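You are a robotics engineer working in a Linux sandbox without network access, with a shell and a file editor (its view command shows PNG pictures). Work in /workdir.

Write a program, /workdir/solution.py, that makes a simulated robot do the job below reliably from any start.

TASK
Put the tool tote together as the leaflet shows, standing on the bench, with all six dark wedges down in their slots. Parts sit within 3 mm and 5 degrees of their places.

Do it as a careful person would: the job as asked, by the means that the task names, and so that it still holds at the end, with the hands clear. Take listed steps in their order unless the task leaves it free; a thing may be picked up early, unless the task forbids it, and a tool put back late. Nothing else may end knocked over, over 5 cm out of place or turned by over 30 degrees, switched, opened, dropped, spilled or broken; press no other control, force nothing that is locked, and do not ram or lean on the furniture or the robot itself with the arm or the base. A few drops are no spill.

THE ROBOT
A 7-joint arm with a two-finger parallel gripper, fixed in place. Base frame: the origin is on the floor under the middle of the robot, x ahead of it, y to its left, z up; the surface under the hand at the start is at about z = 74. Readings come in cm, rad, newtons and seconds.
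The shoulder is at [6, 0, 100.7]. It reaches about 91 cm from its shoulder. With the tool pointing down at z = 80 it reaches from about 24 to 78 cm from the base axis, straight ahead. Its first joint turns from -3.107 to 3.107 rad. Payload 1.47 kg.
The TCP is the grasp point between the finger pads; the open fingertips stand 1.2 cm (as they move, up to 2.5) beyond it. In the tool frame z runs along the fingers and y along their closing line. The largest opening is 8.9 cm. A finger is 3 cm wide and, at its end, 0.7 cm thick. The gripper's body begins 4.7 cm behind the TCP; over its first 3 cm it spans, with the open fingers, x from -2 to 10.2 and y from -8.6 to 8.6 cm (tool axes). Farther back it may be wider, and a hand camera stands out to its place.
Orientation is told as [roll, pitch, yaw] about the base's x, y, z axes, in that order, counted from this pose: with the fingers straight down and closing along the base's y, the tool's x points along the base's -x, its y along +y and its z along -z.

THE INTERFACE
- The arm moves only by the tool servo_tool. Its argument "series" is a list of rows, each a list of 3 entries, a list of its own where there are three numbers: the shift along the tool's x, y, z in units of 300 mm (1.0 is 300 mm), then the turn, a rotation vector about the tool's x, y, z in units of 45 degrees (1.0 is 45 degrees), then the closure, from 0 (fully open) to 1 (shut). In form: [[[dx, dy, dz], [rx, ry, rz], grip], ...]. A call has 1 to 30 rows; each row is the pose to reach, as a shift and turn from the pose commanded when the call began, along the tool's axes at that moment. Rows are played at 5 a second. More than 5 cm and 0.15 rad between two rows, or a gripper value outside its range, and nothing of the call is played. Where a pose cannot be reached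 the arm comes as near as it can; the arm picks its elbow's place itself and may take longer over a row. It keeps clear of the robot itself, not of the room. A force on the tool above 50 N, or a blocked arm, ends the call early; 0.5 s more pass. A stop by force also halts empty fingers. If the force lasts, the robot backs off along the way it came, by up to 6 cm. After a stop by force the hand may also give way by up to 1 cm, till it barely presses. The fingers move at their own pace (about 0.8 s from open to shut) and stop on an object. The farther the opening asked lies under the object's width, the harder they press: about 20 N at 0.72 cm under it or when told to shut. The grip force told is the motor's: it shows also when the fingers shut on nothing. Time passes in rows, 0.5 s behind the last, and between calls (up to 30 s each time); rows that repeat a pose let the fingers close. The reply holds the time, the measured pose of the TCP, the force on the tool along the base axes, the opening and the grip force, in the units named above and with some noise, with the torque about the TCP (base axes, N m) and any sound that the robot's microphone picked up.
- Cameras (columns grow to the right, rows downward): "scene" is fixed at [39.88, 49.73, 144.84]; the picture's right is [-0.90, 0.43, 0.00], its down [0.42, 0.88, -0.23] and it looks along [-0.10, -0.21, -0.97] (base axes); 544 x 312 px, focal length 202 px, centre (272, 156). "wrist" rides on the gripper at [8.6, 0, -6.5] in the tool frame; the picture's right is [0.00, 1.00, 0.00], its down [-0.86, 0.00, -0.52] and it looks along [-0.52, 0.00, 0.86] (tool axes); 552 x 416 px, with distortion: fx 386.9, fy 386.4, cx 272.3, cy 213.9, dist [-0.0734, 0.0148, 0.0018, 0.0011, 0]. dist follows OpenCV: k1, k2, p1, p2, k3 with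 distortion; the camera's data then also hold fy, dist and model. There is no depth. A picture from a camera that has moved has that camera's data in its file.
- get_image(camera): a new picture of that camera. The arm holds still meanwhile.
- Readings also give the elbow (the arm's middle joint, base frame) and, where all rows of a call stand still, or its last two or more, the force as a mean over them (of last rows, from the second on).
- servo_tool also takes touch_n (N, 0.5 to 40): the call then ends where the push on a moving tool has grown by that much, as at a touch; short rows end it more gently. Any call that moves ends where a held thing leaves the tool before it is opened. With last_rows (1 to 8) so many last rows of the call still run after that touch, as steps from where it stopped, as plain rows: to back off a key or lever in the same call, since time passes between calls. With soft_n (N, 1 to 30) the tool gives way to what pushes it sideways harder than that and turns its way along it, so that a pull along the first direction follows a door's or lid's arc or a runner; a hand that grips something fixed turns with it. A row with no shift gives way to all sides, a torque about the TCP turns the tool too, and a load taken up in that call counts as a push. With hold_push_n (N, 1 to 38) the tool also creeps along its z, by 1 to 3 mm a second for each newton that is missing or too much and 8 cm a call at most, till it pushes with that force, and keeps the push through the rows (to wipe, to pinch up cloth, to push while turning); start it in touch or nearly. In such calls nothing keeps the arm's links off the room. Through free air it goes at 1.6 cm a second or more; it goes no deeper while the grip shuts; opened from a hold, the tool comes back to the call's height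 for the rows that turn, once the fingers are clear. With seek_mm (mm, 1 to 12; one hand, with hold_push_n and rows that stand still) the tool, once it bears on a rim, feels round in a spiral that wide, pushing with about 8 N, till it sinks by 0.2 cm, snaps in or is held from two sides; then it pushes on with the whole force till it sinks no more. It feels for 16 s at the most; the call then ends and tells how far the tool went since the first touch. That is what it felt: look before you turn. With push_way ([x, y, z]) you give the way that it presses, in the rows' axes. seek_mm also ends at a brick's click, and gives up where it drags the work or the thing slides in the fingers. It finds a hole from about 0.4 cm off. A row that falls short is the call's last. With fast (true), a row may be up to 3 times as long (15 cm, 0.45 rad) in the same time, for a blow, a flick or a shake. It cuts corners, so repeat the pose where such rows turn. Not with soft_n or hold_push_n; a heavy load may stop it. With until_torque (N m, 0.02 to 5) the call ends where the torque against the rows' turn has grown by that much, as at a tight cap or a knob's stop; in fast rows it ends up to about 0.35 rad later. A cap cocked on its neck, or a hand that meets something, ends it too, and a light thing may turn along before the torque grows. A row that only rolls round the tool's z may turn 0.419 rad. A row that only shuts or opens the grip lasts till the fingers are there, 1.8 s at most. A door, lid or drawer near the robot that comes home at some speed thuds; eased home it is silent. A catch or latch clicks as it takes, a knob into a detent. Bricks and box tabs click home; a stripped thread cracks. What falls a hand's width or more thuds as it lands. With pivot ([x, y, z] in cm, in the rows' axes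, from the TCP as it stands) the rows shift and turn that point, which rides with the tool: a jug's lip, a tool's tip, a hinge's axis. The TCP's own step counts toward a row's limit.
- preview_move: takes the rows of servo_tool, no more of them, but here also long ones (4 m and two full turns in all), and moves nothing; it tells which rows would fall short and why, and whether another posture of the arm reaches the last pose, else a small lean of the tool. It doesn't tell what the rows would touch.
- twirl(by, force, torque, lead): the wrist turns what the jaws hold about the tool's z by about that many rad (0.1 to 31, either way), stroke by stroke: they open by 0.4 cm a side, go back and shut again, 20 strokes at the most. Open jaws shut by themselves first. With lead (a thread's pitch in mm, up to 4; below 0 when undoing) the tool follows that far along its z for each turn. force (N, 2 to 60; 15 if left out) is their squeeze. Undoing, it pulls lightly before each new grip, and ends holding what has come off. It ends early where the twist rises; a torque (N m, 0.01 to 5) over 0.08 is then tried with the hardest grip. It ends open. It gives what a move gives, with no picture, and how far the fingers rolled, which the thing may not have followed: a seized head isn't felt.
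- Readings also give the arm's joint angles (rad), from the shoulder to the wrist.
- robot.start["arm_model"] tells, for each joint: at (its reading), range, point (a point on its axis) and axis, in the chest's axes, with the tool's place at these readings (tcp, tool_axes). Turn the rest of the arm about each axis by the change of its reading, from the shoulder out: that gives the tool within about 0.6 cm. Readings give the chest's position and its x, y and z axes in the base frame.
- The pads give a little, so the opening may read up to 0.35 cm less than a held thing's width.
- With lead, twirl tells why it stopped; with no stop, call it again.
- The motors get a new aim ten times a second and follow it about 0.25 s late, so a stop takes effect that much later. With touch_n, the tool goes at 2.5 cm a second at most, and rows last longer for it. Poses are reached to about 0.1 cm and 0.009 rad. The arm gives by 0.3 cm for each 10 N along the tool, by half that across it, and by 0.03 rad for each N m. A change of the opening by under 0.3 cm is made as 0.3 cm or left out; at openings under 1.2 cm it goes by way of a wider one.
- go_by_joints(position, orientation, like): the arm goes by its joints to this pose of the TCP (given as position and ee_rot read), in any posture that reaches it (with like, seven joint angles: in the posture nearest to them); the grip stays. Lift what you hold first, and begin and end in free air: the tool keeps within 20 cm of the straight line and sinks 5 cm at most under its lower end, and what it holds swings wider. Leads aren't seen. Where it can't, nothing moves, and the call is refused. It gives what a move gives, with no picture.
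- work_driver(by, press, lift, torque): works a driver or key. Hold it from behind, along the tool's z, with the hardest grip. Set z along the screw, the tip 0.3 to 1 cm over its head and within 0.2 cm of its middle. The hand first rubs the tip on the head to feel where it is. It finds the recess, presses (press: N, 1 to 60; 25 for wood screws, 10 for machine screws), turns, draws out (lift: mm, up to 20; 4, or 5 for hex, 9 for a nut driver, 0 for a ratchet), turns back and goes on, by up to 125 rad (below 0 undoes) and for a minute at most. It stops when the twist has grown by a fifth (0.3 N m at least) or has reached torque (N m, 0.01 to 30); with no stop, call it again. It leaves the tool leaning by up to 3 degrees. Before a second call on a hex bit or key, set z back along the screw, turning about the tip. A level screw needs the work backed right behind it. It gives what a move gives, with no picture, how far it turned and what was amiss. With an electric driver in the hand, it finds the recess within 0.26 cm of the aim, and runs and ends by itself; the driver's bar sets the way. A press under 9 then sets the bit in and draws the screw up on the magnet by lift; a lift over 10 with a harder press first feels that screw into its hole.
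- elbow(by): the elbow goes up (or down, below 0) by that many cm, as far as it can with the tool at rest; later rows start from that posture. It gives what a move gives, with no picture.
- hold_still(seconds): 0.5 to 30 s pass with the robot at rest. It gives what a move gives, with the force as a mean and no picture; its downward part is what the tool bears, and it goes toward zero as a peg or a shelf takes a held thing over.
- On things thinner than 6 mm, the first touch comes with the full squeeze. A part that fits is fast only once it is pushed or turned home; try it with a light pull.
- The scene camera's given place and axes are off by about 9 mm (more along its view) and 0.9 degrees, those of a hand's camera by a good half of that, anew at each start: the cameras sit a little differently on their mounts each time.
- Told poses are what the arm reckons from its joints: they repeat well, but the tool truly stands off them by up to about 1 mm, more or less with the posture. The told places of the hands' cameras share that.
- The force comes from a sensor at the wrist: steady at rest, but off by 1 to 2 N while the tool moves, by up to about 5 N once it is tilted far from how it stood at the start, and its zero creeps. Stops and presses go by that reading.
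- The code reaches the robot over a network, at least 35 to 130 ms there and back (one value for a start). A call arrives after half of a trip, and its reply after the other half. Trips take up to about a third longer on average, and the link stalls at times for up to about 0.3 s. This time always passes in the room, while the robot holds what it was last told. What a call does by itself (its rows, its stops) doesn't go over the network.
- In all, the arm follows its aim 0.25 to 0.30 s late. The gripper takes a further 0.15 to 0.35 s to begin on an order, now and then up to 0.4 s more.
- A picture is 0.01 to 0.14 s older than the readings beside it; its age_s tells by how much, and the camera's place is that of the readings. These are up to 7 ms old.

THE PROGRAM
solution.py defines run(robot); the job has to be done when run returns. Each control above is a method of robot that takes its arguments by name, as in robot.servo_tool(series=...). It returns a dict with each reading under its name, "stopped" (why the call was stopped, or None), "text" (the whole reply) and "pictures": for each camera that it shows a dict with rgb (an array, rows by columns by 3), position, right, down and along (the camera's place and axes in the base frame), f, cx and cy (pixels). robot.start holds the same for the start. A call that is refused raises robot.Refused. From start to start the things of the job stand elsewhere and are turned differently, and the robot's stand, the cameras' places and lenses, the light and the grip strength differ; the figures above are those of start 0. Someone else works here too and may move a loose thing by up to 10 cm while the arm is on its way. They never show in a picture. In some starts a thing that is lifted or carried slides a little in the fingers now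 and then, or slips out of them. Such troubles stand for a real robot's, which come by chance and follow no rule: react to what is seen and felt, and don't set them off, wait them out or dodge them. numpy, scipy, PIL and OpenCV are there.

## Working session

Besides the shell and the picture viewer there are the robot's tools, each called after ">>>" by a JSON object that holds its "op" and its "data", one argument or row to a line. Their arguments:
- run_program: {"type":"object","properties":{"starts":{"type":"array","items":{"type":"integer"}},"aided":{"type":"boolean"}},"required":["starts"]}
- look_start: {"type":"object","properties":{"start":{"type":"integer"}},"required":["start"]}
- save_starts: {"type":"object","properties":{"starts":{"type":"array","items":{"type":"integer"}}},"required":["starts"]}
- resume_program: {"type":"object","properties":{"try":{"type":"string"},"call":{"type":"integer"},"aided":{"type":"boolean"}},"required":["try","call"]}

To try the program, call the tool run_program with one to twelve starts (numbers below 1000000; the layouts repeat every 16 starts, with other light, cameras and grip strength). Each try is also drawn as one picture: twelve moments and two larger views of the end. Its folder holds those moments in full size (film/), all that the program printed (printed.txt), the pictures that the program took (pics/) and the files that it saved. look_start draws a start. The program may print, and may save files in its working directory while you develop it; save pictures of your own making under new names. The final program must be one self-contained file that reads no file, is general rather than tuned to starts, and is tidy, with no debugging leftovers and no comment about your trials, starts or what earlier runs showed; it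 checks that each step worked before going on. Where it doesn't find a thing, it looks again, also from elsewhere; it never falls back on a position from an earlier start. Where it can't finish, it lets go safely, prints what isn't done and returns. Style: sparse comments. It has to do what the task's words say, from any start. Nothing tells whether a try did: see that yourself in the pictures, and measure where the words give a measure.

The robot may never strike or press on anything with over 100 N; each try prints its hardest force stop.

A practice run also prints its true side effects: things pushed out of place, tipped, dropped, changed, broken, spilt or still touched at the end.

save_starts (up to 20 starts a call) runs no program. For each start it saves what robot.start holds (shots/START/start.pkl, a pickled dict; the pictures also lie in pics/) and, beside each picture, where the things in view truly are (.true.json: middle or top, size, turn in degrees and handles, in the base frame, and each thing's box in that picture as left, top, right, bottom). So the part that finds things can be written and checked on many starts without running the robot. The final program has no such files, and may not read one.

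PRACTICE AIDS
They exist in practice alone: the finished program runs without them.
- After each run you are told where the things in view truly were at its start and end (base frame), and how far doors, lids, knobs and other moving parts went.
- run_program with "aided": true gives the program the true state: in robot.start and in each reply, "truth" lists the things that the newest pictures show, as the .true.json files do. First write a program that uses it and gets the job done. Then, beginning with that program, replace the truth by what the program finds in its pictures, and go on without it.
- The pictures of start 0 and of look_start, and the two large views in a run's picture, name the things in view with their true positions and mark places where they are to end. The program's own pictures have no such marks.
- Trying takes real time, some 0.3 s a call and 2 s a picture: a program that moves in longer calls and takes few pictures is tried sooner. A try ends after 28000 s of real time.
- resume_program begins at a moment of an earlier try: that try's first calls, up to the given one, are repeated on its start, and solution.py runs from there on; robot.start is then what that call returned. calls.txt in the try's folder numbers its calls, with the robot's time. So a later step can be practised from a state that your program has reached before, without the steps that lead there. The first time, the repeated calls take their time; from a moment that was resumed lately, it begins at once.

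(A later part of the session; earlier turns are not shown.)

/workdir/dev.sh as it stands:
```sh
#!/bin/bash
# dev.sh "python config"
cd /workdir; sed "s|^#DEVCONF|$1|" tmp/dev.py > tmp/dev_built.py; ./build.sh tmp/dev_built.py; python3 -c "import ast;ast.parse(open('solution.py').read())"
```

```bash
cd /workdir; cat src/50_plan.py
```

```text
# ---------------------------------------------------------------- planning

HOVER, SPARE = 6.0, 1.4
FIXTURES = (STAND, LEAFLET)


class Seat:
    """Where a part belongs in the bottom's frame, and the straight way in.

    way points back out. gates are the depths still to go at which the part has to enter something.
    leads are the points of the part that enter first; each follows a host, the seat of another part.
    short is the depth at which the fingers let go: a wedge drops the last bit, the bar is pushed.
    A board goes into its grooves heel first, with its toe higher by rise.
    """

    def __init__(self, step, shape, T, way, aside, start, gates, leads, hosts=()):
        self.step, self.shape, self.T, self.way, self.aside, self.start = step, shape, T, way, aside, start
        self.gates, self.leads, self.hosts = gates, np.array(leads, float), hosts
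        self.steepest = {WEDGE: 0.7, END: 0.3}.get(shape, 0.05)
        self.short = {WEDGE: 0.7, HANDLE: 3.0}.get(shape, 0.0)
        self.rise = {SIDE: 1.0, DIVIDER: 0.6}.get(shape, 0.0)
        self.thing, self.misses, self.stance = None, 0, np.eye(4)
        if self.rise:
            heel, toe = self.leads
            along = unit(toe - heel)
            self.stance = shift(0.15 * along) @ spin_about(heel, self.rise / norm(toe - heel) * np.cross(along, Z))


def leaflet_steps():
    signs = (1, -1)

    def place(x, y, z, quarters):
        return shift(x, y, z) @ spin(quarters * QUARTER * Z)

    ends = [Seat(0, END, place(10.7 * s, 0, 0, s + 1), s * X, Z, 5.8, [4.0], [(0.7, 2.6 * t, 3.3) for t in signs])
            for s in signs]
    wedges = [Seat(1, WEDGE, place(12.085 * s, 2.6 * t, 1.8, s - 1), Z, s * X, 3.0, [2.2], [(0, 0, 0)])
              for s in signs for t in signs]
    sides = [Seat(2, SIDE, place(0, 5.6 * t, 2.6, t + 1), Z, t * Y, 11.0, [9.85],
                  [(-10.45 * s * t, 0, 0) for s in signs], ends) for t in signs]
    dividers = [Seat(3, DIVIDER, place(3.4 * s, 0, 4, s), Z, -s * X, 4.9, [4.0],
                     [(5.35 * s * t, 0, 0) for t in signs], sides) for s in signs]
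    handle = Seat(4, HANDLE, shift(0, 0, 13.4), X, Z, 26.4, [25.4, 4.0], [(10.7 * s, 0, 0.8) for s in signs], ends)
    keys = [Seat(5, WEDGE, place(12.085 * s, 0, 12.8, s - 1), Z, s * X, 4.2, [2.2], [(0, 0, 0)], [handle])
            for s in signs]
    return [ends, wedges, sides, dividers, [handle], keys]


def tilts(poses):
    return np.arccos(np.clip(-poses[..., 2, 2], -1, 1))


def usable(poses, widths, level, steepest=1.1):
    """Which tool poses are steep enough and clear of the bench."""
    good, widths = tilts(poses) < steepest, np.broadcast_to(widths, len(poses))
    for width in np.unique(widths):
        points = np.concatenate([solid.hull for opening in (width, width + SPARE) for solid in hand(opening)])
        some = good & (widths == width)
        good[some] = (poses[some, 2, :3] @ points.T).min(1) + poses[some, 2, 3] > level + 0.17
    return good


@functools.lru_cache(None)
def ways_up(shape):
    """The rests from which a shape can be stood upright in one or two moves, each with some grips to begin."""
    grasps, chain, rests = grasps_of(shape), [], dict(enumerate(shape.rests))
    done = [rests.pop(0)]
    for _ in range(2):
        onward = np.any([usable(rest @ twin @ grasps.G, grasps.width, 0) for rest in done for twin in shape.twins], 0)
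        for k, rest in list(rests.items()):
            grips = np.nonzero(onward & usable(rest @ grasps.G, grasps.width, 0))[0]
            if len(grips):
                broadest = {tuple(grasps.G[i, :3, 0].round(2)): i for i in grips[np.argsort(grasps.area[grips])]}
                chain.append((rests.pop(k), list(broadest.values())))
        done += [rest for rest, _ in chain]
    return chain


@functools.lru_cache(None)
def clear_grips(step):
    """Which grips leave room between the hand and the parts that are in place by this step."""
    steps = leaflet_steps()
    seat = steps[step][0]
    parts = [Thing(BOTTOM, np.eye(4))] + [other for seats in steps[:step + 1] for other in seats if other is not seat]
    grasps = grasps_of(seat.shape)
    clear = tilts(seat.T @ grasps.G) < seat.steepest
    for i in np.nonzero(clear & (seat.shape is not HANDLE))[0]:
        home, width = shift(seat.short * seat.way) @ seat.T @ grasps.G[i], grasps.width[i]
        stages = [(home, width), (home, width + SPARE), (home @ shift(0, 0, -3), width + SPARE),
                  (shift((seat.start - seat.short) * seat.way) @ home, width)]
        clear[i] = all(hand_gap(part.shape, inv(T) @ part.T, opening, 0.3) > 0.2
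                       for T, opening in stages for part in parts)
    return clear


def working_poses():
    """The farthest poses of the hand round the tote, in the bottom's frame."""
    poses = [shift(15.4, y, 12) @ spin(0.26 * Y) for y in (2.6, -2.6)] + [shift(13.5, 0, 24), shift(19, 0, 16.5)]
    return np.array([spin((turn + np.pi) * Z) @ T @ spin(np.pi * Z) @ DOWN for turn in (0, np.pi) for T in poses])


class Plan:
    """Take the thing, seen as `twin`, at `grip` in its frame; hold it by G; bring it to `goal`."""

    def __init__(self, thing, twin, G, width, goal, cost, blockers, skew=np.eye(4)):
        self.thing, self.twin, self.G, self.width, self.goal = thing, twin, G, width, goal
        self.cost, self.blockers, self.grip = cost + 1.5 * len(blockers), blockers, G @ skew


class Planner(Lookout):
    def __init__(self, robot):
        super().__init__(robot)
        self.steps, self.site = leaflet_steps(), None
        self.dice, self.unrest = np.random.default_rng(0), 0.0

    def loose(self, shape=None):
        return [thing for thing in self.things if thing not in self.tote()
                and thing.shape not in FIXTURES and shape in (None, thing.shape)]

    def open_seats(self, shape=None):
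        """The empty seats of the first step that has any."""
        steps = ([seat for seat in step if not seat.thing and shape in (None, seat.shape)] for step in self.steps)
        return next(filter(None, steps), [])

    def tote_to_be(self):
        site = self.bottom.T if self.site is None else self.site
        return [Thing(BOTTOM, site)] + [Thing(seat.shape, site @ seat.T) for step in self.steps[:3] for seat in step]

    def place_of(self, seat, left=0.0):
        """The seat's pose as its hosts really stand, with a depth left to go."""
        T = self.bottom.T @ seat.T
        if seat.hosts and all(host.thing for host in seat.hosts):
            drawn = carry(T, seat.leads)
            real = np.array([carry(host.thing.T @ inv(host.T) @ seat.T, lead)
                             for host, lead in zip(seat.hosts, seat.leads)])
            turn = np.cross(unit(drawn[-1] - drawn[0]), unit(real[-1] - real[0]))
            T = shift(real.mean(0)) @ spin(turn) @ shift(-drawn.mean(0)) @ T
        return T @ shift(left * seat.way @ seat.T[:3, :3])

    def way_out(self, seat):
        return self.bottom.T[:3, :3] @ seat.way

    def approach(self, seat):
        """Where a part waits before it goes in."""
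        aside = self.bottom.T[:3, :3] @ seat.aside * (1.6 if seat.shape is WEDGE else 0.5)
        return shift(aside) @ self.place_of(seat, seat.start)

    def depth_left(self, seat, T):
        mark = seat.leads.mean(0) if seat.shape is END else seat.shape.middle
        return (carry(inv(self.place_of(seat)) @ T, mark) - mark) @ (seat.way @ seat.T[:3, :3])

    def astray(self, seat, T):
        """How far the leads of a part at T are off their way."""
        on_way = self.place_of(seat, self.depth_left(seat, T))
        return min(norm(carry(T @ twin, seat.leads) - carry(on_way, seat.leads)).max() for twin in seat.shape.twins)

    def engaged(self, seat, T):
        """Whether a part at T has entered the seat, if only by a little."""
        return (-4 < self.depth_left(seat, T) < seat.gates[0] - 0.1
                and self.astray(seat, T) < (2 if seat.shape is HANDLE else 0.5))

    def workable(self, poses, widths, steepest=1.1, backs=(HOVER, 0)):
        """Which tool poses are usable and within reach, as is the way back from them."""
        good = usable(poses, widths, self.level, steepest)
        for back in backs:
            if good.any():
                good[good] = self.arm.solve(poses[good] @ shift(0, 0, -back))[1]
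        return good

    def hindrances(self, poses, width, fixed):
        """The loose things in the way of the open hand at these poses, or None if a fixed thing is."""
        found, fixtures = set(), [thing for thing in self.things if thing.shape in FIXTURES]
        for T in poses:
            def near(things, gap):
                return {t for t in things if hand_gap(t.shape, inv(T) @ t.T, width + SPARE, 0.5) < gap}

            if (self.beyond_fence(carry(T, hand(width + SPARE)[1].hull)).max() > 10
                    or near(fixed, 0.15) or near(fixtures, 0.45)):
                return None
            found |= near(set(self.loose()) - set(fixed), 0.45)
        return found

    def in_the_way_of(self, grip, width, fixed):
        return self.hindrances([grip @ shift(0, 0, -back) for back in (0, 2, 4, HOVER)], width, fixed)

    def swept(self, shape, poses, gap=0.8):
        """The things other than the tote that a part would meet at these poses."""
        return {thing for thing in self.things if thing not in self.tote()
                and any(shape.gap(thing.shape, inv(T) @ thing.T, gap + 0.1) < gap for T in poses)}

    def grip_costs(self, shape, T):
        """Steep, broad grips over the middle are the best."""
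        grasps = grasps_of(shape)
        poses = T @ grasps.G
        lever = norm((poses[:, :3, 3] + 1.5 * poses[:, :3, 2] - carry(T, shape.middle))[:, :2])
        hard_to_see = 0.9 * np.abs(grasps.G[:, 0, 1]) if shape is WEDGE else 0
        variety = self.unrest * self.dice.random(len(poses))  # so that a plan that fails is not made again and again
        return tilts(poses) + 0.12 * lever - 0.7 * np.log(grasps.area) + hard_to_see + variety

    def strokes(self, seat, left, homes):
        """For each grip on the bar, the depth left once the fingers have come up to an end."""
        way = self.way_out(seat)
        along = (homes[:, :3, 3] - self.bottom.T[:3, 3]) @ way
        until = np.maximum(seat.short, np.where(along + left > 11, 13.3, -8.1) - along)
        sees_tip = (homes[:, :3, 0] @ way < -0.9) & (np.abs(along + 7.5) < 0.8)
        for gate in seat.gates:
            if left > gate - 0.3:
                until = np.where(sees_tip, until, np.maximum(until, gate + 0.6))
        return until

    def seat_grips(self, seat, left):
        """The grips that suit the seat, best first: index, cost and the depth that they leave."""
        grasps, place = grasps_of(seat.shape), self.place_of(seat)
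        homes, way = place @ grasps.G, self.way_out(seat)
        until = self.strokes(seat, left, homes) if seat.shape is HANDLE else np.full(len(homes), seat.short)
        good = clear_grips(seat.step) & ((until == seat.short) | (until < min(left, seat.gates[0]) - 2))
        for depth, backs in (np.full(len(homes), left), (1.5, 0)), (until, (HOVER, 0)):
            poses = homes[good]
            poses[:, :3, 3] += np.outer(depth[good], way)
            good[good] = self.workable(poses, grasps.width[good], backs=backs)
        costs = self.grip_costs(seat.shape, place) + until
        if seat.shape is HANDLE:
            costs -= homes[:, :3, 0] @ way  # better with the tote in view
        return sorted(((i, costs[i], until[i]) for i in np.nonzero(good)[0]), key=lambda row: row[1])

    def plan_fitting(self, seat, things, left):
        """The best way to bring one of these things to the seat, or None."""
        grasps, rows = grasps_of(seat.shape), self.seat_grips(seat, left)
        swept = self.swept(seat.shape, [self.place_of(seat, depth) for depth in np.linspace(0, left + 0.6, 12)])
        if not rows or (seat.shape is HANDLE and swept - set(self.loose())):
            return None
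        index, swept, options = np.array([row[0] for row in rows]), swept & set(self.loose()), []

        @functools.lru_cache(None)
        def at_seat(i, until):
            poses = [self.place_of(seat, depth) @ grasps.G[i] for depth in np.linspace(until, left, 4)]
            return self.hindrances(poses + [poses[0] @ shift(0, 0, -back) for back in (2, 4)], grasps.width[i],
                                   self.tote() if seat.shape is HANDLE else [])

        for thing, twin in itertools.product(things, seat.shape.twins):
            poses = thing.T @ twin @ grasps.G[index]
            far = 0.01 * norm(thing.middle - self.place_of(seat)[:3, 3])
            if left == seat.start or norm(rotvec(inv(self.place_of(seat)) @ thing.T @ twin)) < 1:
                options += [(rows[k][1] + tilts(poses[k]) + far, k, thing, twin)
                            for k in np.nonzero(self.workable(poses, grasps.width[index], 0.8))[0]]
        best = None
        for cost, k, thing, twin in sorted(options, key=lambda option: option[0]):
            if best and cost > best.cost - 0.2:
                break
            i, _, until = rows[k]
            G, width, there = grasps.G[i], grasps.width[i], at_seat(i, until)
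            here = None if there is None else self.in_the_way_of(thing.T @ twin @ G, width, [thing, *self.tote()])
            if here is not None:
                plan = Plan(thing, twin, G, width, until, cost, (here | there | swept) - {thing})
                best = plan if best is None or plan.cost < best.cost else best
        return best

    def next_grips(self, shape):
        """A few grips by which a thing of this shape can be brought to its next seat."""
        rows = [row for seat in self.open_seats(shape) for row in self.seat_grips(seat, seat.start)[:4]]
        return sorted({row[0] for row in rows})

    def stays_at_hand(self, shape, T, grips):
        """Whether a thing at T can be taken by one of these grips when the tote is built."""
        grasps, fixed = grasps_of(shape), self.tote_to_be()
        poses = np.concatenate([T @ twin @ grasps.G[grips] for twin in shape.twins])
        widths = np.tile(grasps.width[grips], len(shape.twins))
        return any(self.in_the_way_of(poses[k], widths[k], fixed) is not None
                   for k in np.nonzero(self.workable(poses, widths))[0])

    def free_spots(self, thing, rest):
        """Poses on the bench with room round them, clear of the work on the tote: the best ones and their costs."""
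        low, cell = self.outline.min(0) - 20, 0.5
        free = np.ones(((self.outline.max(0) + 20 - low) / cell).astype(int)[::-1], np.uint8)
        inside = np.zeros_like(free)

        def paint(image, points, value):
            cv2.fillConvexPoly(image, cv2.convexHull(((points[:, :2] - low) / cell).round().astype(np.int32)), value)

        paint(inside, self.outline, 1)
        reach = 18 if self.open_seats(END) else 15
        paint(free, np.r_[self.bottom.corners, carry(self.tote_to_be()[0].T, box(-reach, reach, -7.5, 7.5, 0, 0))], 0)
        for other in self.things:
            if other is not thing:
                paint(free, other.corners, 0)
        room = cv2.distanceTransform(free, cv2.DIST_L2, 5) * cell * inside
        grid = floor_grid(self.outline.min(0), self.outline.max(0), 1.5).reshape(-1, 2)
        awkward = np.maximum(0, np.abs(norm(grid - self.arm.shoulder[:2]) - 48) - 12)
        skin, rows = np.r_[thing.shape.hull, thing.shape.skin[::len(thing.shape.skin) // 40]], []
        for turn in np.arange(24) * np.pi / 12:
            T = shift(0, 0, self.level) @ spin(turn * Z) @ rest
            least = sample(room, (grid[:, None] + carry(T, skin)[:, :2] - low) / cell).min(1)
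            costs = 0.012 * norm(grid - thing.middle[:2]) + 0.2 * awkward - 0.5 * np.minimum(least, 4.5)
            costs += 0.1 * norm(rotvec(inv(T) @ thing.T)) + np.where(least < 1.3, np.inf, 0)
            for _ in range(8):
                k = costs.argmin()
                rows.append((costs[k], shift(*grid[k], 0) @ T))
                costs[norm(grid - grid[k]) < 5] = np.inf
        rows = sorted((row for row in rows if row[0] < np.inf), key=lambda row: row[0])
        return np.array([T for _, T in rows]).reshape(-1, 4, 4), [cost for cost, _ in rows]

    def plan_moving(self, thing, rest, next_grips):
        """The best way to set the thing down elsewhere in this rest, within reach of some such grips, or None."""
        shape, grasps = thing.shape, grasps_of(thing.shape)
        spots, spot_costs = self.free_spots(thing, rest)
        suits = functools.lru_cache(None)(lambda k: not next_grips or self.stays_at_hand(shape, spots[k], next_grips))
        fitting = np.nonzero(usable(rest @ grasps.G, grasps.width, 0))[0]
        for angle in (0, 0.2, -0.2, 0.4, -0.4) if len(spots) else ():
            skew, options, best = spin_about(1.5 * Z, angle * X), [], None
            for twin in shape.twins:
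                costs = self.grip_costs(shape, thing.T @ twin) + tilts(rest @ grasps.G) ** 2
                good = self.workable(thing.T @ twin @ grasps.G[fitting] @ skew, grasps.width[fitting])
                options += [(costs[i], i, twin) for i in fitting[good]]
            tried = collections.Counter()
            for cost, i, twin in sorted(options, key=lambda option: option[0]):
                if best and cost + spot_costs[0] > best.cost - 0.4:
                    break
                slant = tuple(grasps.G[i, :3, 0].round(2))
                tried[slant] += 1
                if tried[slant] > 30:
                    continue
                G, width = grasps.G[i], grasps.width[i]
                here = self.in_the_way_of(thing.T @ twin @ G @ skew, width, [thing, *self.tote()])
                for k in np.nonzero(self.workable(spots @ G, width))[0][:60] if here is not None else ():
                    if suits(k) and self.in_the_way_of(spots[k] @ G, width, self.tote()) in (set(), {thing}):
                        plan = Plan(thing, twin, G, width, spots[k], cost + spot_costs[k], here, skew)
                        best = plan if best is None or plan.cost < best.cost else best
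                        break
            if best:
                return best

    def spot_for_held(self):
        """A free pose on the bench for what is held, with the grip as it is, or None."""
        thing, G = self.held, inv(self.hold)
        for rest, twin in itertools.product(thing.shape.rests, thing.shape.twins):
            if tilts(rest @ twin @ G) < 1.1:
                spots = self.free_spots(thing, rest @ twin)[0]
                for T in spots[self.workable(spots @ G, self.width)]:
                    if self.in_the_way_of(T @ G, self.width, self.tote()) in (set(), {thing}):
                        return T

    def good_sites(self, sites, margin):
        """Yields those poses of the bottom at which all the work is within reach and clear of the fixtures."""
        for some in np.array_split(sites, len(sites) // 100 + 1):
            poses = some[:, None] @ working_poses()
            poses[..., :3, 3] += margin * unit((poses[..., :3, 3] - self.arm.shoulder) * [1, 1, 0])
            reached = self.arm.solve(poses)[1].reshape(len(some), 2, -1)
            for site in some[reached[..., :3].all((1, 2)) & reached[..., 3].any(1)]:
                ends = [site @ shift(left * seat.way) @ seat.T for seat in self.steps[0] for left in (0, 3, 6)]
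                hands = [site @ T @ shift(0, 0, k) for T in working_poses() for k in (0, 5)]
                if (not self.swept(END, ends, 0.3 + margin) - set(self.loose())
                        and self.hindrances(hands, 2.4, []) is not None):
                    yield site

    def plan_sliding(self):
        """The best way to slide the bottom to a good site, or None."""
        bottom, grasps, best = self.bottom, grasps_of(BOTTOM), None
        steps = np.arange(-13.5, 14, 1.5)
        moves = np.array(list(itertools.product(steps, steps, np.linspace(-0.6, 0.6, 13))))
        moves = moves[np.argsort(norm(moves * [1, 1, 12]))]
        sites = np.array([bottom.T @ shift(x, y, 0) @ spin(turn * Z) for x, y, turn in moves])
        grips = sorted(np.nonzero((tilts(grasps.G) < 0.3) & (grasps.area > 2.5))[0], key=lambda i: tilts(grasps.G[i]))
        for site in itertools.islice(self.good_sites(sites, 2.0), 25):
            path, cost = line(bottom.T, site, 1.5), 0.2 * norm(carry(site, BOTTOM.hull) - bottom.corners).max()
            swept = self.swept(BOTTOM, path)
            for i in grips if swept <= set(self.loose()) else ():
                G, width = grasps.G[i], grasps.width[i]
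                if self.workable(np.array([bottom.T, site]) @ G, width).all():
                    here = self.in_the_way_of(bottom.T @ G, width, self.tote())
                    there = self.hindrances([T @ G for T in path], width, [])
                    if here is not None and there is not None:
                        plan = Plan(bottom, np.eye(4), G, width, site, cost, here | there | swept)
                        best = plan if best is None or plan.cost < best.cost else best
                        break
        return best
```

```bash
cd /workdir; cat src/60_job.py; cat tmp/dev.py
```

```text
# ---------------------------------------------------------------- handling

# Offsets to try in turn where a part does not enter: the way it can slide in the fingers, and square to that.
NUDGES = 0.06 * np.array([(0, 0), (0, 0), (1, 0), (-1, 0), (0, 0.8), (0, -0.8), (2, 0), (-2, 0),
                          (0, 0), (3, 0), (-3, 0), (1, 0.8), (-1, -0.8), (1, -0.8), (-1, 0.8)])
LAG = np.repeat([0.1, 0.009], 3)


class Handler(Planner):
    """Takes things, sets them down and fits them."""

    def __init__(self, robot):
        super().__init__(robot)
        self.entered, self.fallen = None, False

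    def take(self, plan):
        """Grips the thing as planned, after a last look at it."""
        arm, thing = self.arm, plan.thing
        thing.T = thought = thing.T @ plan.twin
        self.travel(thing.T @ plan.grip @ shift(0, 0, -HOVER), plan.width + SPARE)
        self.look()
        if any(other.lost for other in self.things) or norm(thing.skin - carry(thought, thing.shape.skin)).max() > 0.8:
            raise Trouble('things have moved')
        grip = thing.T @ plan.grip
        if not self.go([grip @ shift(0, 0, -k) for k in (4.5, 3.5, 2.7, 2, 1.4, 0.9, 0.5, 0.2, 0)], touch_n=6):
            arm.move(grip @ shift(0, 0, -HOVER))
            thing.lost = True
            raise Trouble('the fingers met something')
        arm.set_opening(0)
        self.width = plan.width
        if not -0.5 < arm.opening - plan.width < 0.25:
            self.let_go()
            thing.lost = True
            raise Trouble(f'no grip on the {thing.shape.name}')
        self.held, self.fallen = thing, abs(thing.T[2, 2]) < 0.9
        self.hold = self.first_hold = between_pads(inv(arm.measured) @ thing.T, inv(plan.G))
        self.look()

    def let_go(self):
        arm, self.held = self.arm, None
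        arm.set_opening(self.width + SPARE)
        arm.follow([arm.T @ shift(0, 0, -k) for k in (0.4, 1, 2, 3, 4.5, HOVER)])

    def creep(self, way, length, most):
        """Goes on by single millimetres till the push reaches `most`. Tells whether it went all the way."""
        rest = self.arm.force()
        for _ in range(max(1, round(length / 0.1))):
            if not self.go([shift(0.1 * way) @ self.arm.T] * 4) or (rest - self.arm.felt) @ way > most:
                return False
        return True

    def set_down(self, T):
        self.travel(shift(2.5 * Z) @ T @ inv(self.hold))
        self.look()
        over = shift(1.6 * Z) @ T @ inv(self.hold)
        self.go(line(self.arm.T, over, 0.4, 0.05) + line(over, shift(-1.1 * Z) @ over, 0.25), touch_n=4)
        self.creep(-Z, 2.5, 0.6)
        thing = self.held
        self.let_go()
        thing.T = T
        self.look()
        thing.lost |= thing.shape is SIDE and self.fallen and abs(T[2, 2]) > 0.9  # which face has the grooves shows best now

    def slide(self, T):
        """Slides the held bottom over the bench."""
        self.go(line(self.arm.T, T @ inv(self.hold), 0.3), touch_n=8)
        self.let_go()
        self.look()

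    def aim(self, seat, left):
        """Where the held part is to stand before a gate."""
        way, closing = self.way_out(seat), self.arm.T[:3, 1]
        sliding = unit(np.cross(way, Z if seat.shape is END else closing))
        main, other = NUDGES[seat.misses % len(NUDGES)] * (2.5 if seat.shape is WEDGE else 1)
        if seat.rise:
            main, other = 2 * other, main
        offset = main * sliding + other * np.cross(way, sliding) * (seat.shape is not END)
        if seat.shape is SIDE:
            offset -= 0.02 * self.bottom.T[:3, :3] @ seat.aside  # the groove's inner wall guides it, the outer does not
        return shift(offset) @ self.place_of(seat, left) @ seat.stance

    def align(self, seat, gate):
        """Brings the held part square before a gate. Returns how far it is from it.

        The servo comes to rest up to half a millimetre off, anew after each small detour;
        so it makes detours until the picture shows the part in line.
        """
        arm, thing, R = self.arm, self.held, self.bottom.T[:3, :3]
        way, aside = R @ seat.way, R @ seat.aside
        leads = [-14 * seat.way + 0.8 * Z] if seat.shape is HANDLE else seat.leads
        across = np.eye(3) - np.outer(way, way) - (np.outer(Z, Z) if seat.shape is END else 0)
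        slack = np.where(seat.aside, 1, 2 if seat.rise else 1) * (3 if seat.shape is WEDGE else 1)
        errors = [np.zeros(6)]
        for k in range(7):
            lag = np.clip(np.mean(errors[1:] or errors, 0), -LAG, LAG)
            goal = self.aim(seat, gate + 0.28) @ inv(self.hold) @ shift(-lag[:3]) @ spin(-lag[3:])
            if gate == seat.gates[0]:
                detour = shift(0.9 * way + 0.35 * (aside + np.cross(way, aside))) @ goal @ spin([0.025] * 3)
            else:
                hole = carry(self.place_of(seat), 10.7 * seat.way + 0.8 * Z)
                detour = shift(0.4 * way) @ spin_about(hole, 0.025 * (aside + np.cross(way, aside))) @ goal
            if seat.shape is END:
                goal = shift(0.2 * Z) @ goal
            back = shift(0.4 * way) @ arm.T
            self.go([back] + line(back, detour, 0.5) + [detour] + line(detour, goal, 0.4) + [goal])
            if seat.shape is END:
                self.creep(-Z, 0.7, 1.5)
            commanded, view = arm.T, self.look()
            if self.bottom.lost:
                raise Trouble('the tote has moved')
            off = inv(commanded) @ view.tool
            errors.append(np.r_[off[:3, 3], rotvec(off)])
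            left = self.depth_left(seat, thing.T) - seat.rise / 2
            wanted = self.aim(seat, left)
            miss = carry(thing.T, leads) - carry(wanted, leads)
            if seat.shape is END:  # it stands on the bench, whatever height the picture suggests
                rays = carry(wanted, leads) - view.T[:3, 3]
                miss -= rays * miss[:, 2:] / rays[:, 2:]
            miss, skew = (np.abs(miss @ across @ R) / slack).max(), norm(rotvec(inv(wanted) @ thing.T)) / slack.min()
            if max(miss / 0.03, skew / 0.007) < 1 + 0.18 * k:
                break
        return left - gate

    def heel_and_toe(self, seat, gap):
        """Lowers a board's heel into its groove, moves it up to the groove's floor, and brings the toe in as well."""
        along = unit(np.subtract(*carry(self.held.T, seat.leads)) * [1, 1, 0])
        if not self.creep(-Z, gap + 0.6 * seat.rise, 1.2):
            return False
        self.creep(along, 0.3 if seat.shape is SIDE else 0.4, 1.0)
        if not self.creep(-Z, 0.9 * seat.rise, 1.5 if seat.shape is SIDE else 3):
            return False
        T = self.held.T
        level = shift(-0.1 * along) @ T @ spin_about(seat.leads[1], -rotvec(seat.stance)) @ inv(T)
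        return self.go(line(self.arm.T, level @ self.arm.T, 0.3, 0.015))

    def withdraw(self, seat, left):
        """Draws the held part straight back till its leads have this much left."""
        way, thing = self.way_out(seat), self.held
        depths = (carry(thing.T, seat.leads) - carry(self.place_of(seat), seat.leads)) @ way
        least = self.depth_left(seat, thing.T) if seat.shape is HANDLE else depths.min()
        self.go(line(self.arm.T, shift(max(0.2, left - least) * way) @ self.arm.T, 0.3), touch_n=12)

    def enter(self, seat, gate):
        thing = self.held
        for _ in range(7):
            gap = self.align(seat, gate)
            if seat.rise:
                free = self.heel_and_toe(seat, gap)
            else:
                depth, most = {END: (0.8, 6), WEDGE: (0.4, 5), HANDLE: (0.4, 2)}[seat.shape]
                free = self.creep(-self.way_out(seat), max(gap, 0) + depth, most)
            self.look()
            if (free and self.depth_left(seat, thing.T) < gate - 0.18
                    and (not seat.rise or self.astray(seat, thing.T) < 0.35)):
                seat.misses, self.entered = 0, thing
                return
            seat.misses += 1
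            self.withdraw(seat, gate + 0.6)
        raise Trouble(f'the {seat.shape.name} does not enter')

    def advance(self, seat, left):
        """Slides the held part along its way till this much is left; draws it out again where it sticks."""
        arm, thing, stride, snags = self.arm, self.held, 2.0, 0
        way, now = self.way_out(seat), self.depth_left(seat, thing.T)
        while now > left + 0.15:
            if snags > 3 or self.bottom.lost or self.astray(seat, thing.T) > 0.45:
                self.withdraw(seat, seat.start)
                self.entered = None
                raise Trouble(f'the {seat.shape.name} sticks')
            step, start = min(now - left, stride), self.place_of(seat, now) @ inv(self.hold) if snags else arm.T
            if not self.go(line(arm.T, start, 0.3) + line(start, shift(-step * way) @ start, 0.25), touch_n=7):
                self.go([shift(0.2 * way) @ arm.T] * 2)
            self.look()
            before, now = now, self.depth_left(seat, thing.T)
            stride, snags = (5.0, snags) if before - now > 0.5 * step else (1.0, snags + 1)

    def feed(self, seat, left):
        """Carries the bar on through the first end till this much is left.

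        An end that it rubs leans over and binds it: so it goes tip down, and is eased where it binds.
        """
        arm, bar, rest, snags, way = self.arm, self.held, self.arm.force(), 0, self.way_out(seat)
        while (now := self.depth_left(seat, bar.T)) > left + 0.3:
            if snags > 8 or self.bottom.lost:
                raise Trouble('the handle bar sticks')
            dip = spin_about(carry(self.place_of(seat), 10.7 * seat.way + 0.8 * Z), 0.03 * np.cross(way, Z))
            start, goal = (dip @ self.place_of(seat, depth) @ inv(self.hold) for depth in (now, max(left, now - 3)))
            self.go(line(arm.T, start, 0.4) + line(start, goal, 0.25), touch_n=2.5)
            if (arm.force() - rest) @ way > 1.5:
                back = shift(0.5 * way) @ arm.T
                self.go([shift(0.15 * side) @ back for side in (0 * Z, np.cross(way, Z), np.cross(Z, way), Z, -Z, 0 * Z)
                         for _ in range(2)])
            self.look()
            snags += self.depth_left(seat, bar.T) > now - 0.5

    def insert(self, seat, until):
        thing = self.held
        if thing is not self.entered:
            self.travel(self.approach(seat) @ inv(self.hold))
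            self.look()
            self.enter(seat, seat.gates[0])
        way = self.way_out(seat)
        if seat.shape is HANDLE:
            self.feed(seat, max(until, seat.gates[1] + 0.7))
            if until < seat.gates[1]:
                self.enter(seat, seat.gates[1])
                self.creep(-way, self.depth_left(seat, thing.T) - until, 1.5)
        elif seat.shape is WEDGE:
            self.go(line(self.arm.T, shift((until + 0.3 - self.depth_left(seat, thing.T)) * Z) @ self.arm.T, 0.25),
                    touch_n=7)
            self.creep(-Z, until + 0.6, 2)
        else:
            self.advance(seat, 0.3)
            self.creep(-way, 0.7, 5 if seat.shape is END else 2)
        self.leave(seat)

    def leave(self, seat):
        """Lets go of a part in its seat."""
        thing = self.held
        left = self.depth_left(seat, thing.T)
        self.let_go()
        self.check(seat, thing, [self.look()], left if seat.shape is HANDLE or (seat.shape is END and left > 0.5) else 0)

    def check(self, seat, thing, views, left=0.0):
        """Takes the thing to have this much depth left, unless the pictures show otherwise; seats it if it is home."""
        others = [other for other in self.things if other is not thing]
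        fit, *rivals = (Fit([Thing(thing.shape, T)], views, others, ANYHOW / 10, spans=NEAR) for T in (
            self.place_of(seat, left), thing.T,
            *(self.place_of(seat, depth) for depth in np.arange(0, min(seat.gates[-1], 4.5) + 0.3, 0.4))))
        rival = best_of(rivals + [Fit([thing], views, others, ANYHOW, spans=WIDE)])
        fit = rival if rival.merit > 1.35 * fit.merit + 3 else fit
        place, middle = self.place_of(seat), seat.shape.middle
        off = inv(place) @ fit.T
        thing.T, thing.lost, seat.thing, thing.seat = fit.T, fit.score < 0.27, None, None
        if (not thing.lost and norm(rotvec(off)) < 0.08
                and norm(carry(off, middle) - middle) < (0.15 if seat.shape is HANDLE else 0.25)):
            thing.T, seat.thing, thing.seat = place @ levelled(off, 0), thing, seat

    def press(self, seat, wedge):
        """Pushes a wedge that stands proud down with the shut fingertips, and feels where it ends."""
        arm, rows = self.arm, self.seat_grips(seat, seat.short)
        if not rows:
            raise Trouble('a wedge is out of reach')
        grip = self.place_of(seat) @ grasps_of(WEDGE).G[rows[0][0]]
        over = shift(4.6 * Z) @ grip
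        self.travel(over, 0)
        touched = not self.go(line(over, shift(0.4 * Z) @ grip, 0.15), touch_n=8)
        proud = max(0, hand(0)[0].gap(WEDGE, inv(arm.measured) @ self.place_of(seat)))
        self.go(line(arm.T, over) + line(over, over @ shift(0, 0, -2)), 4.0)
        wedge.T = self.place_of(seat, proud)
        self.check(seat, wedge, [self.look()], proud)
        wedge.lost |= not touched and not seat.thing

    def pushing_pose(self, seat, left):
        """A tool pose with the shut fingertips against the bar's tail when it is home, free from this far back."""
        way, tips = self.way_out(seat), np.concatenate(finger_blocks(0, -0.05)[::2])
        for lean, quarters in itertools.product((0, 0.25, -0.25), (1, 3, 0, 2)):
            outward = unit((self.bottom.T[:3, 3] + 14 * way - self.arm.shoulder) * [1, 1, 0])
            T = spin(lean * np.cross(outward, Z)) @ spin((heading(way) + quarters * QUARTER) * Z) @ DOWN
            corners = carry(T, tips)
            touching = carry(T, 2.4 * Z) * (1 - np.abs(Z)) - way * (way @ carry(T, 2.4 * Z) - (corners @ way).min())
            T = shift(carry(self.place_of(seat), 14 * seat.way + 0.35 * Z) - touching - corners[:, 2].min() * Z) @ T
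            poses = np.array([shift(depth * way + rise * Z) @ T for depth, rise in ((0, 0), (left, 0), (left, 4))])
            if self.arm.solve(poses)[1].all() and self.room(poses[1], 0) > 0.2:
                return T
        raise Trouble('the handle bar is out of reach')

    def push(self, seat, bar):
        """Pushes the bar home by its tail with the shut fingers: held fast, it would bind in its two holes."""
        arm = self.arm
        seat.way = seat.way * np.sign(self.depth_left(seat, bar.T))
        way, left = self.way_out(seat), self.depth_left(seat, bar.T)
        home = self.pushing_pose(seat, left + 0.8)
        self.travel(shift((left + 0.8) * way + 4 * Z) @ home, 0)
        self.travel(shift((left + 0.8) * way) @ home)
        for _ in range(8):
            view = self.look()
            left = self.depth_left(seat, bar.T)
            if left < 0.08 or bar.lost or self.bottom.lost:
                break
< truncated lines 282-289 >
...lf.go(line(arm.T, shift(4 * Z) @ arm.T))


# ---------------------------------------------------------------- the job

class Job(Handler):
    def __init__(self, robot):
        super().__init__(robot)
        self.put_aside, self.target = [], None

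    def move_aside(self, thing, depth=0):
        """Sets the thing down in a free place: upright, or else on a face from which it can be stood upright."""
        upright = thing.shape.rests[0]
        aims = [(upright, self.next_grips(thing.shape)), (upright, ()), *ways_up(thing.shape)]
        plan = next(filter(None, (self.plan_moving(thing, *aim) for aim in aims)), None)
        if not plan or depth > 3:
            raise Trouble(f'the {thing.shape.name} cannot be moved')
        self.carry_out(plan, self.set_down, depth)

    def choose(self, seats):
        """The best of these seats to fill next, and a plan for it."""
        options = []
        for seat in seats:
            for seat.way in (X, -X) if seat.shape is HANDLE else (seat.way,):
                plan = self.plan_fitting(seat, self.loose(seat.shape), seat.start)
                options += [(plan, seat, seat.way)] if plan else []
        if not options:
            return seats[0], None
        plan, seat, seat.way = min(options, key=lambda option: option[0].cost)
        return seat, plan

    def prepare(self):
        """Makes one move that is better made before the ends stand. Tells whether there was any."""
        if not list(self.good_sites(self.bottom.T[None], 0.5)):
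            plan = self.plan_sliding()
            if plan:
                self.site = plan.goal
                self.carry_out(plan, self.slide)
                return True
        self.site = None
        for thing in self.loose():
            near = BOTTOM.gap(thing.shape, inv(self.bottom.T) @ thing.T, 12) < 12
            grips = np.argsort(self.grip_costs(thing.shape, thing.T))[:16]
            if (near and thing.shape is not END and thing not in self.put_aside
                    and not self.stays_at_hand(thing.shape, thing.T, grips)):
                self.put_aside.append(thing)
                self.move_aside(thing)
                return True
        return False

    def carry_out(self, plan, then, depth=0):
        """Takes the thing and goes on with it; but first clears away one thing that is in the way."""
        if plan.blockers:
            return self.move_aside(min(plan.blockers, key=lambda other: other.shape.radius), depth + 1)
        self.take(plan)
        then(plan.goal)

    def do_next(self):
        for thing in self.things:
            if thing.lost:
                self.find_again(thing, [self.place_of(seat, left) for seat in self.open_seats(thing.shape)
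                                        for left in np.arange(0, min(seat.gates[-1], 4), 0.8)])
        seats = self.open_seats()
        shape = seats[0].shape
        if not self.loose(shape):
            self.find_missing()
        if len(self.tote()) == 1 and self.prepare():
            return
        begun = [(seat, thing) for seat in seats for thing in self.loose(shape) if self.engaged(seat, thing.T)]
        seat, self.entered = begun[0] if begun else (None, None)
        if begun:
            left = self.depth_left(seat, self.entered.T)
            if shape is WEDGE:
                return self.press(seat, self.entered)
            if shape is HANDLE and left < seat.gates[1] - 0.2:
                return self.push(seat, self.entered)
            plan = self.plan_fitting(seat, [self.entered], left)
        else:
            seat, plan = self.choose(seats)
        if plan:
            self.target = seat
            self.carry_out(plan, functools.partial(self.insert, seat))
        elif self.loose(shape) and self.seat_grips(seat, seat.start) and not begun:
            self.move_aside(min(self.loose(shape), key=lambda thing: -thing.T[2, 2]))
        else:
            raise Trouble(f'no {shape.name} can be brought to its place')

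    def free_hand(self):
        """Leaves what is held in its seat if it has entered, else in a free place or right below."""
        thing, seat = self.held, self.target
        if thing is self.bottom:
            self.let_go()
        elif thing and seat and seat.shape is thing.shape and (thing is self.entered or self.engaged(seat, thing.T)):
            self.leave(seat)
        elif thing:
            self.look()
            spot = self.spot_for_held()
            if spot is not None:
                with contextlib.suppress(Trouble):
                    self.set_down(spot)
            if self.held:
                height = thing.corners[:, 2].min() - self.level
                self.go(line(self.arm.T, shift(-height * Z) @ self.arm.T, 0.3), touch_n=3)
                self.let_go()
                thing.lost = True

    def inspect(self):
        """Looks the tote over from several sides, and reopens the seats whose parts are not in place."""
        frame = self.facing(self.bottom.T)
        views = [view for v, azimuth in ((-9, 0.9), (-9, -1.9), (9, -0.9), (9, 1.9))
                 for view in self.view(carry(frame, (0, v, 19)), 24, heading(frame[:, 0]) + azimuth)]
        self.move_tote(Fit(self.tote(), views, self.things, AS_A_WHOLE, spans=NEAR).move)
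        for thing in self.tote():
            if thing.seat and Fit([thing], views, self.things, IN_PLAY, spans=(2, 2)).count > 25:
                self.check(thing.seat, thing, views)

    def assemble(self):
        most = idle = troubles = 0
        while self.open_seats() and idle < 24:
            try:
                self.free_hand()
                if troubles and troubles % 4 == 0:
                    troubles += 1
                    self.inspect()
                self.unrest = 0.3 * min(max(0, troubles - 1), 5)
                self.do_next()
                if not self.open_seats():
                    self.inspect()
            except Trouble as trouble:
                troubles += 1
                print(f'Trying again: {trouble}.')
            idle += 1
            if len(self.tote()) > most:
                most, idle, troubles = len(self.tote()), 0, 0

    def stand_clear(self):
        self.free_hand()
        T = self.arm.T
        raised = self.raised(T, self.level + 32, self.arm.opening, min(self.room(T, self.arm.opening), 0.7) - 0.15)
        if raised:
            self.go(line(T, raised[0], 1.5), touch_n=12)


def run(robot):
    job = Job(robot)
    for steps in (job.survey, job.assemble), (job.stand_clear,):
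        try:
            for step in steps:
                step()
        except (Trouble, robot.Refused) as trouble:
            print(f'Stopped: {trouble}.')
    missing = [seat.shape.name for step in job.steps for seat in step if not seat.thing]
    print('Not in place: ' + ', '.join(missing) if missing else 'The tote is assembled.')


# ======== dev wrapper
import pickle, os, time, traceback
RESUME = None
STOP_AFTER = None
MAX_TROUBLE = 2
#DEVCONF
class _R:
    def __init__(s, robot): s.robot, s.start, s.n, s.Refused = robot, robot.start, 0, robot.Refused
    def __getattr__(s, name):
        f = getattr(s.robot, name)
        def g(**k):
            s.n += 1
            o = f(**k)
            if name != 'get_image' and (o['stopped'] or 'out of reach' in o['text'] or 'sound' in o['text'].lower()):
                _log('  !', name, o['stopped'], [l for l in o['text'].split('\n') if 'reach' in l or 'ound' in l])
            return o
        return g
_LOG = []
_S = {'job': None, 'pic': 0, 'r': None}
def _log(*a):
    with open('log.txt', 'a') as f: f.write('%4d %s\n' % (_S['r'].n, ' '.join(str(x) for x in a).replace('np.float64', '')))
def _r(v, n=2): return np.round(v, n).tolist()
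SH = {s.name: s for s in (BOTTOM, END, SIDE, DIVIDER, HANDLE, WEDGE, STAND, LEAFLET)}
class _P(pickle.Pickler):
    def persistent_id(s, o): return o.name if isinstance(o, Shape) else 'robot' if isinstance(o, _R) else None
class _U(pickle.Unpickler):
    def persistent_load(s, i): return _S['r'] if i == 'robot' else SH[i]
    def find_class(s, m, n): return globals()[n] if n in ('Job', 'Arm', 'Thing', 'Seat', 'Camera', 'View', 'Plan') else super().find_class(m, n)
def _state(o): return {k: v for k, v in o.__dict__.items()}
def _save(name):
    j = _S['job']; d = _state(j); a = _state(j.arm); a['reply'] = {k: v for k, v in a['reply'].items() if k != 'pictures'}
    a['camera'] = _state(a['camera']); d['arm'] = a
    objs = j.things + [s for st in j.steps for s in st]
    class P(_P):
        def persistent_id(s, o):
            if isinstance(o, (Thing, Seat)): return 'obj%d' % objs.index(o)
            return _P.persistent_id(s, o)
    P(open(name, 'wb')).dump((d, [_state(o) for o in objs]))
def _load(name, n_things=16):
    objs = {}
    class U(_U):
        def persistent_load(s, i):
            if i.startswith('obj'): return objs.setdefault(int(i[3:]), object.__new__(Thing))
            return _U.persistent_load(s, i)
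    d, states = U(open(name, 'rb')).load()
    for k, st in enumerate(states):
        o = objs.setdefault(k, object.__new__(Thing)); o.__dict__.update(st)
        if 'gates' in st: o.__class__ = Seat
    j = object.__new__(Job); a = object.__new__(Arm); a.__dict__.update(d['arm']); c = Camera(); c.__dict__.update(a.camera); a.camera = c
    j.__dict__.update(d); j.arm = a
    if not hasattr(j, 'dice'):
        j.dice, j.unrest, j.fallen = np.random.default_rng(0), 0, False; j.set_outline(np.c_[j.outline, j.outline[:, 0] * 0 + 74], j.facing(j.bottom.T)[:, 0])
    for s, new in zip(sum(j.steps, []), sum(leaflet_steps(), [])):
        for k in 'short', 'rise', 'stance', 'misses': setattr(s, k, getattr(new, k))
    return j
def _overlay(j, v):
    im = cv2.resize(v.image[..., ::-1].astype(np.uint8), None, fx=2, fy=2, interpolation=cv2.INTER_CUBIC)
    for t in j.things:
        for p in (v.project(carry(t.T, t.shape.edges[v.visible(t, j.things)]))[0] * 2 + .5).round().astype(int):
            im[p[1]:p[1] + 2, p[0]:p[0] + 2] = (0, 0, 255) if t.lost else (255, 0, 255) if t is j.held else (255, 255, 0) if t in j.tote() else (0, 255, 0)
    return im
def _wrap(cls, name, before=None, after=None):
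    old = getattr(cls, name)
    def f(self, *a, **k):
        if before: before(self, *a, **k)
        o = old(self, *a, **k)
        if after: after(self, o, *a, **k)
        return o
    setattr(cls, name, f)
def _after_look(j, v):
    n = _S['r'].n
    cv2.imwrite('L%04d.jpg' % n, _overlay(j, v), [1, 85]); _save('K%04d.pkl' % n)
    msg = ''
    if j.held:
        f = Fit([j.held], [v], j.things, IN_HAND / 100, v.tool, (2, 2)); h = j.hold @ _S.get('hold0', np.eye(4))
        msg = 'held %.2f/%d d%s r%s' % (f.score, f.count, _r(h[:3, 3]), _r(rotvec(h), 3))
        s = _S.get('seat')
        if s:
            left = j.depth_left(s, j.held.T); w = j.place_of(s, left); leads = [-14 * s.way + 0.8 * Z] if s.shape is HANDLE else s.leads
            msg += ' left %.2f miss %s rot %s' % (left, _r((carry(j.held.T, leads) - carry(w, leads)) @ j.bottom.T[:3, :3] * 10, 1), _r(rotvec(j.held.T @ inv(w)) @ j.bottom.T[:3, :3], 3))
    s = j.steps[4][0]
    for t in j.loose(HANDLE):
        if t is not j.held and len(j.tote()) > 10 and j.engaged(s, t.T): msg += ' bar left %.2f' % j.depth_left(s, t.T)
    f = Fit(j.tote(), [v], j.things, IN_PLAY / 100, None, (2, 2))
    _log('look', msg, 'tote %.2f/%d' % (f.score, f.count), _r(j.bottom.T[:3, 3]), [_r(rotvec(t.T @ inv(j.bottom.T @ t.seat.T)) @ j.bottom.T[:3, 1], 3) for t in j.tote() if t.shape is END and len(j.tote()) > 10] or '', [t.shape.name for t in j.things if t.lost] or '')
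def _before_next(j):
    seats = j.open_seats()
    _S['seat'] = None; _save('S%04d.pkl' % _S['r'].n)
    done = sum(bool(s.thing) for st in j.steps for s in st)
    _log('== next', seats[0].shape.name, 'done', done, 'clock', j.arm.reply.get('clock'), 'cpu', round(time.process_time()))
    if STOP_AFTER is not None and done >= STOP_AFTER: raise SystemExit
def _before_take(j, p):
    _S['hold0'] = p.G
    _log('take', p.thing.shape.name, _r(p.thing.middle, 1), 'G', _r(p.G[:3, 3]), 'tilt', _r(tilts(p.thing.T @ p.twin @ p.grip)), 'w', p.width, 'goal', _r(p.goal if np.ndim(p.goal) == 0 else p.goal[:3, 3], 1))
_wrap(Lookout, 'look', None, _after_look)
_wrap(Job, 'do_next', _before_next)
def _before_free(j):
    if _S.get('troubles', 0) > MAX_TROUBLE: raise SystemExit
_wrap(Job, 'free_hand', _before_free)
_wrap(Job, 'take', _before_take, lambda j, o, p: _log('  opening', j.arm.opening))
_wrap(Job, 'insert', lambda j, s, u: _S.update(seat=s))
_wrap(Job, 'align', lambda j, s, g: _log('align', g, s.misses))
_wrap(Job, 'creep', lambda j, *a: _S.update(n0=_S['r'].n, F=[]), lambda j, o, *a: _log('  creep', o, 'steps', _S['r'].n - _S['n0'] - 1, 'of', _r(a[1]), 'F', [_r(-f @ a[0], 1) for f, g in _S['F']]))
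_wrap(Arm, 'follow', None, lambda a, o, *x, **k: _S.setdefault('F', []).append((a.felt, np.array(a.reply['ft_force']))))
_wrap(Job, 'check', None, lambda j, o, s, t, *a: _log('check', bool(s.thing), t.lost, _r((inv(j.bottom.T @ s.T) @ t.T)[:3, 3]), _r(rotvec(inv(j.bottom.T @ s.T) @ t.T), 3)))
_wrap(Job, 'push', lambda j, s, b: _log('push', _r(j.depth_left(s, b.T))))
_wrap(Job, 'withdraw', lambda j, *a: _log('withdraw'))
_wrap(Lookout, 'candidates', None, lambda j, o, *a: _log('  cand', [(_r(f.score), int(f.count), _r(carry(f.T, a[0].middle), 1), _r(f.T[2, :3], 1)) for f in sorted(o, key=lambda f: -f.score)[:3]], 'cpu', round(time.process_time())))
_wrap(Job, 'press', lambda j, *a: _log('press'))
_wrap(Job, 'set_down', lambda j, *a: _log('set_down'))
_wrap(Job, 'feed', lambda j, s, l: _log('feed', _r(l)))
_wrap(Arm, 'force', None, lambda a, o: _S.get('seat') and _S['seat'].shape is HANDLE and _log('  force', _r(o @ _S['job'].bottom.T[:3, :3]), _r(np.array(a.reply['wrist_torque']) @ _S['job'].bottom.T[:3, :3])))
_wrap(Job, 'advance', lambda j, s, l: _log('advance', _r(l)))
_wrap(Job, 'inspect', lambda j: _log('inspect'), lambda j, o: _log('  inspected', len(j.tote())))
_wrap(Lookout, 'find_again', lambda j, t, g: _log('find', t.shape.name, _r(t.middle, 1)), lambda j, o, t, g: _log('  found', _r(t.middle, 1), 'up', _r(t.T[2, :3])))
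_wrap(Lookout, 'survey', None, lambda j, o: _log('survey', len(j.things), 'level', _r(j.level), 'cam', _r(j.arm.camera.offset[:3, 3])))
_oi = Trouble.__init__
Trouble.__init__ = lambda s, m: (_log('TROUBLE', m), _oi(s, m), _S.update(troubles=_S.get('troubles', 0) + (3 if 'not to be seen' in m else 1)))[1]
_run = run
def run(robot):
    r = _S['r'] = _R(robot)
    try:
        if RESUME:
            r.n = int(RESUME[-8:-4]); j = _S['job'] = _load(RESUME); j.assemble(); j.stand_clear()
        else:
            _wrap(Job, '__init__', None, lambda j, o, rb: _S.update(job=j)); _run(r)
    except SystemExit: pass
    except Exception: _log(traceback.format_exc()); print(traceback.format_exc()[-400:])
    j = _S['job']; print('seated', sum(bool(s.thing) for st in j.steps for s in st), 'cpu', round(time.process_time()))
```

```bash
cd /workdir; ./dev.sh "MAX_TROUBLE=6"; sed -n 275,292p src/60_job.py; grep -n "^MAX_TROUBLE" solution.py; export OMP_NUM_THREADS=1; timeout 500 python3 tmp/t10.py 0 5 2>&1 | tail -8
```

```text
        self.travel(shift((left + 0.8) * way + 4 * Z) @ home, 0)
        self.travel(shift((left + 0.8) * way) @ home)
        for _ in range(8):
            view = self.look()
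            left = self.depth_left(seat, bar.T)
            if left < 0.08 or bar.lost or self.bottom.lost:
                break
            step = left - 0.4 if left > 0.8 else left
            gap = (carry(bar.T, HANDLE.hull) @ way).max() - (carry(view.tool, finger_blocks(0, -0.05)[::2]) @ way).min()
            before = arm.measured[:3, 3] @ way
            self.go(line(arm.T, shift((gap - step) * way) @ arm.T, 0.2), touch_n=2.5)
            bar.T = shift(min(0, arm.measured[:3, 3] @ way - before - gap) * way) @ bar.T
            self.go(line(arm.T, shift(0.6 * way) @ arm.T, 0.3))
        self.check(seat, bar, [self.look()], self.depth_left(seat, bar.T))
        self.go(line(arm.T, shift(4 * Z) @ arm.T))


# ---------------------------------------------------------------- the job
2008:MAX_TROUBLE = 2
2009:MAX_TROUBLE=6
0 31 MOVE divider t0.0; MOVE handle bar t0.0; end; end t0.3; wed; wed; wed; wed; sid; sid; div; div; han 20.8; han 4.6; han 3.0; push t0.0; wed; wed
5 10 MOVE handle bar t0.2; MOVE wedge t0.0; MOVE wedge t0.0; MOVE wedge t0.0; end; MOVE wedge t0.3; end; wed; wed; wed; wed; sid; sid; div; div; han 20.8; han 4.6; han 3.0; push t0.0; wed; wed
```

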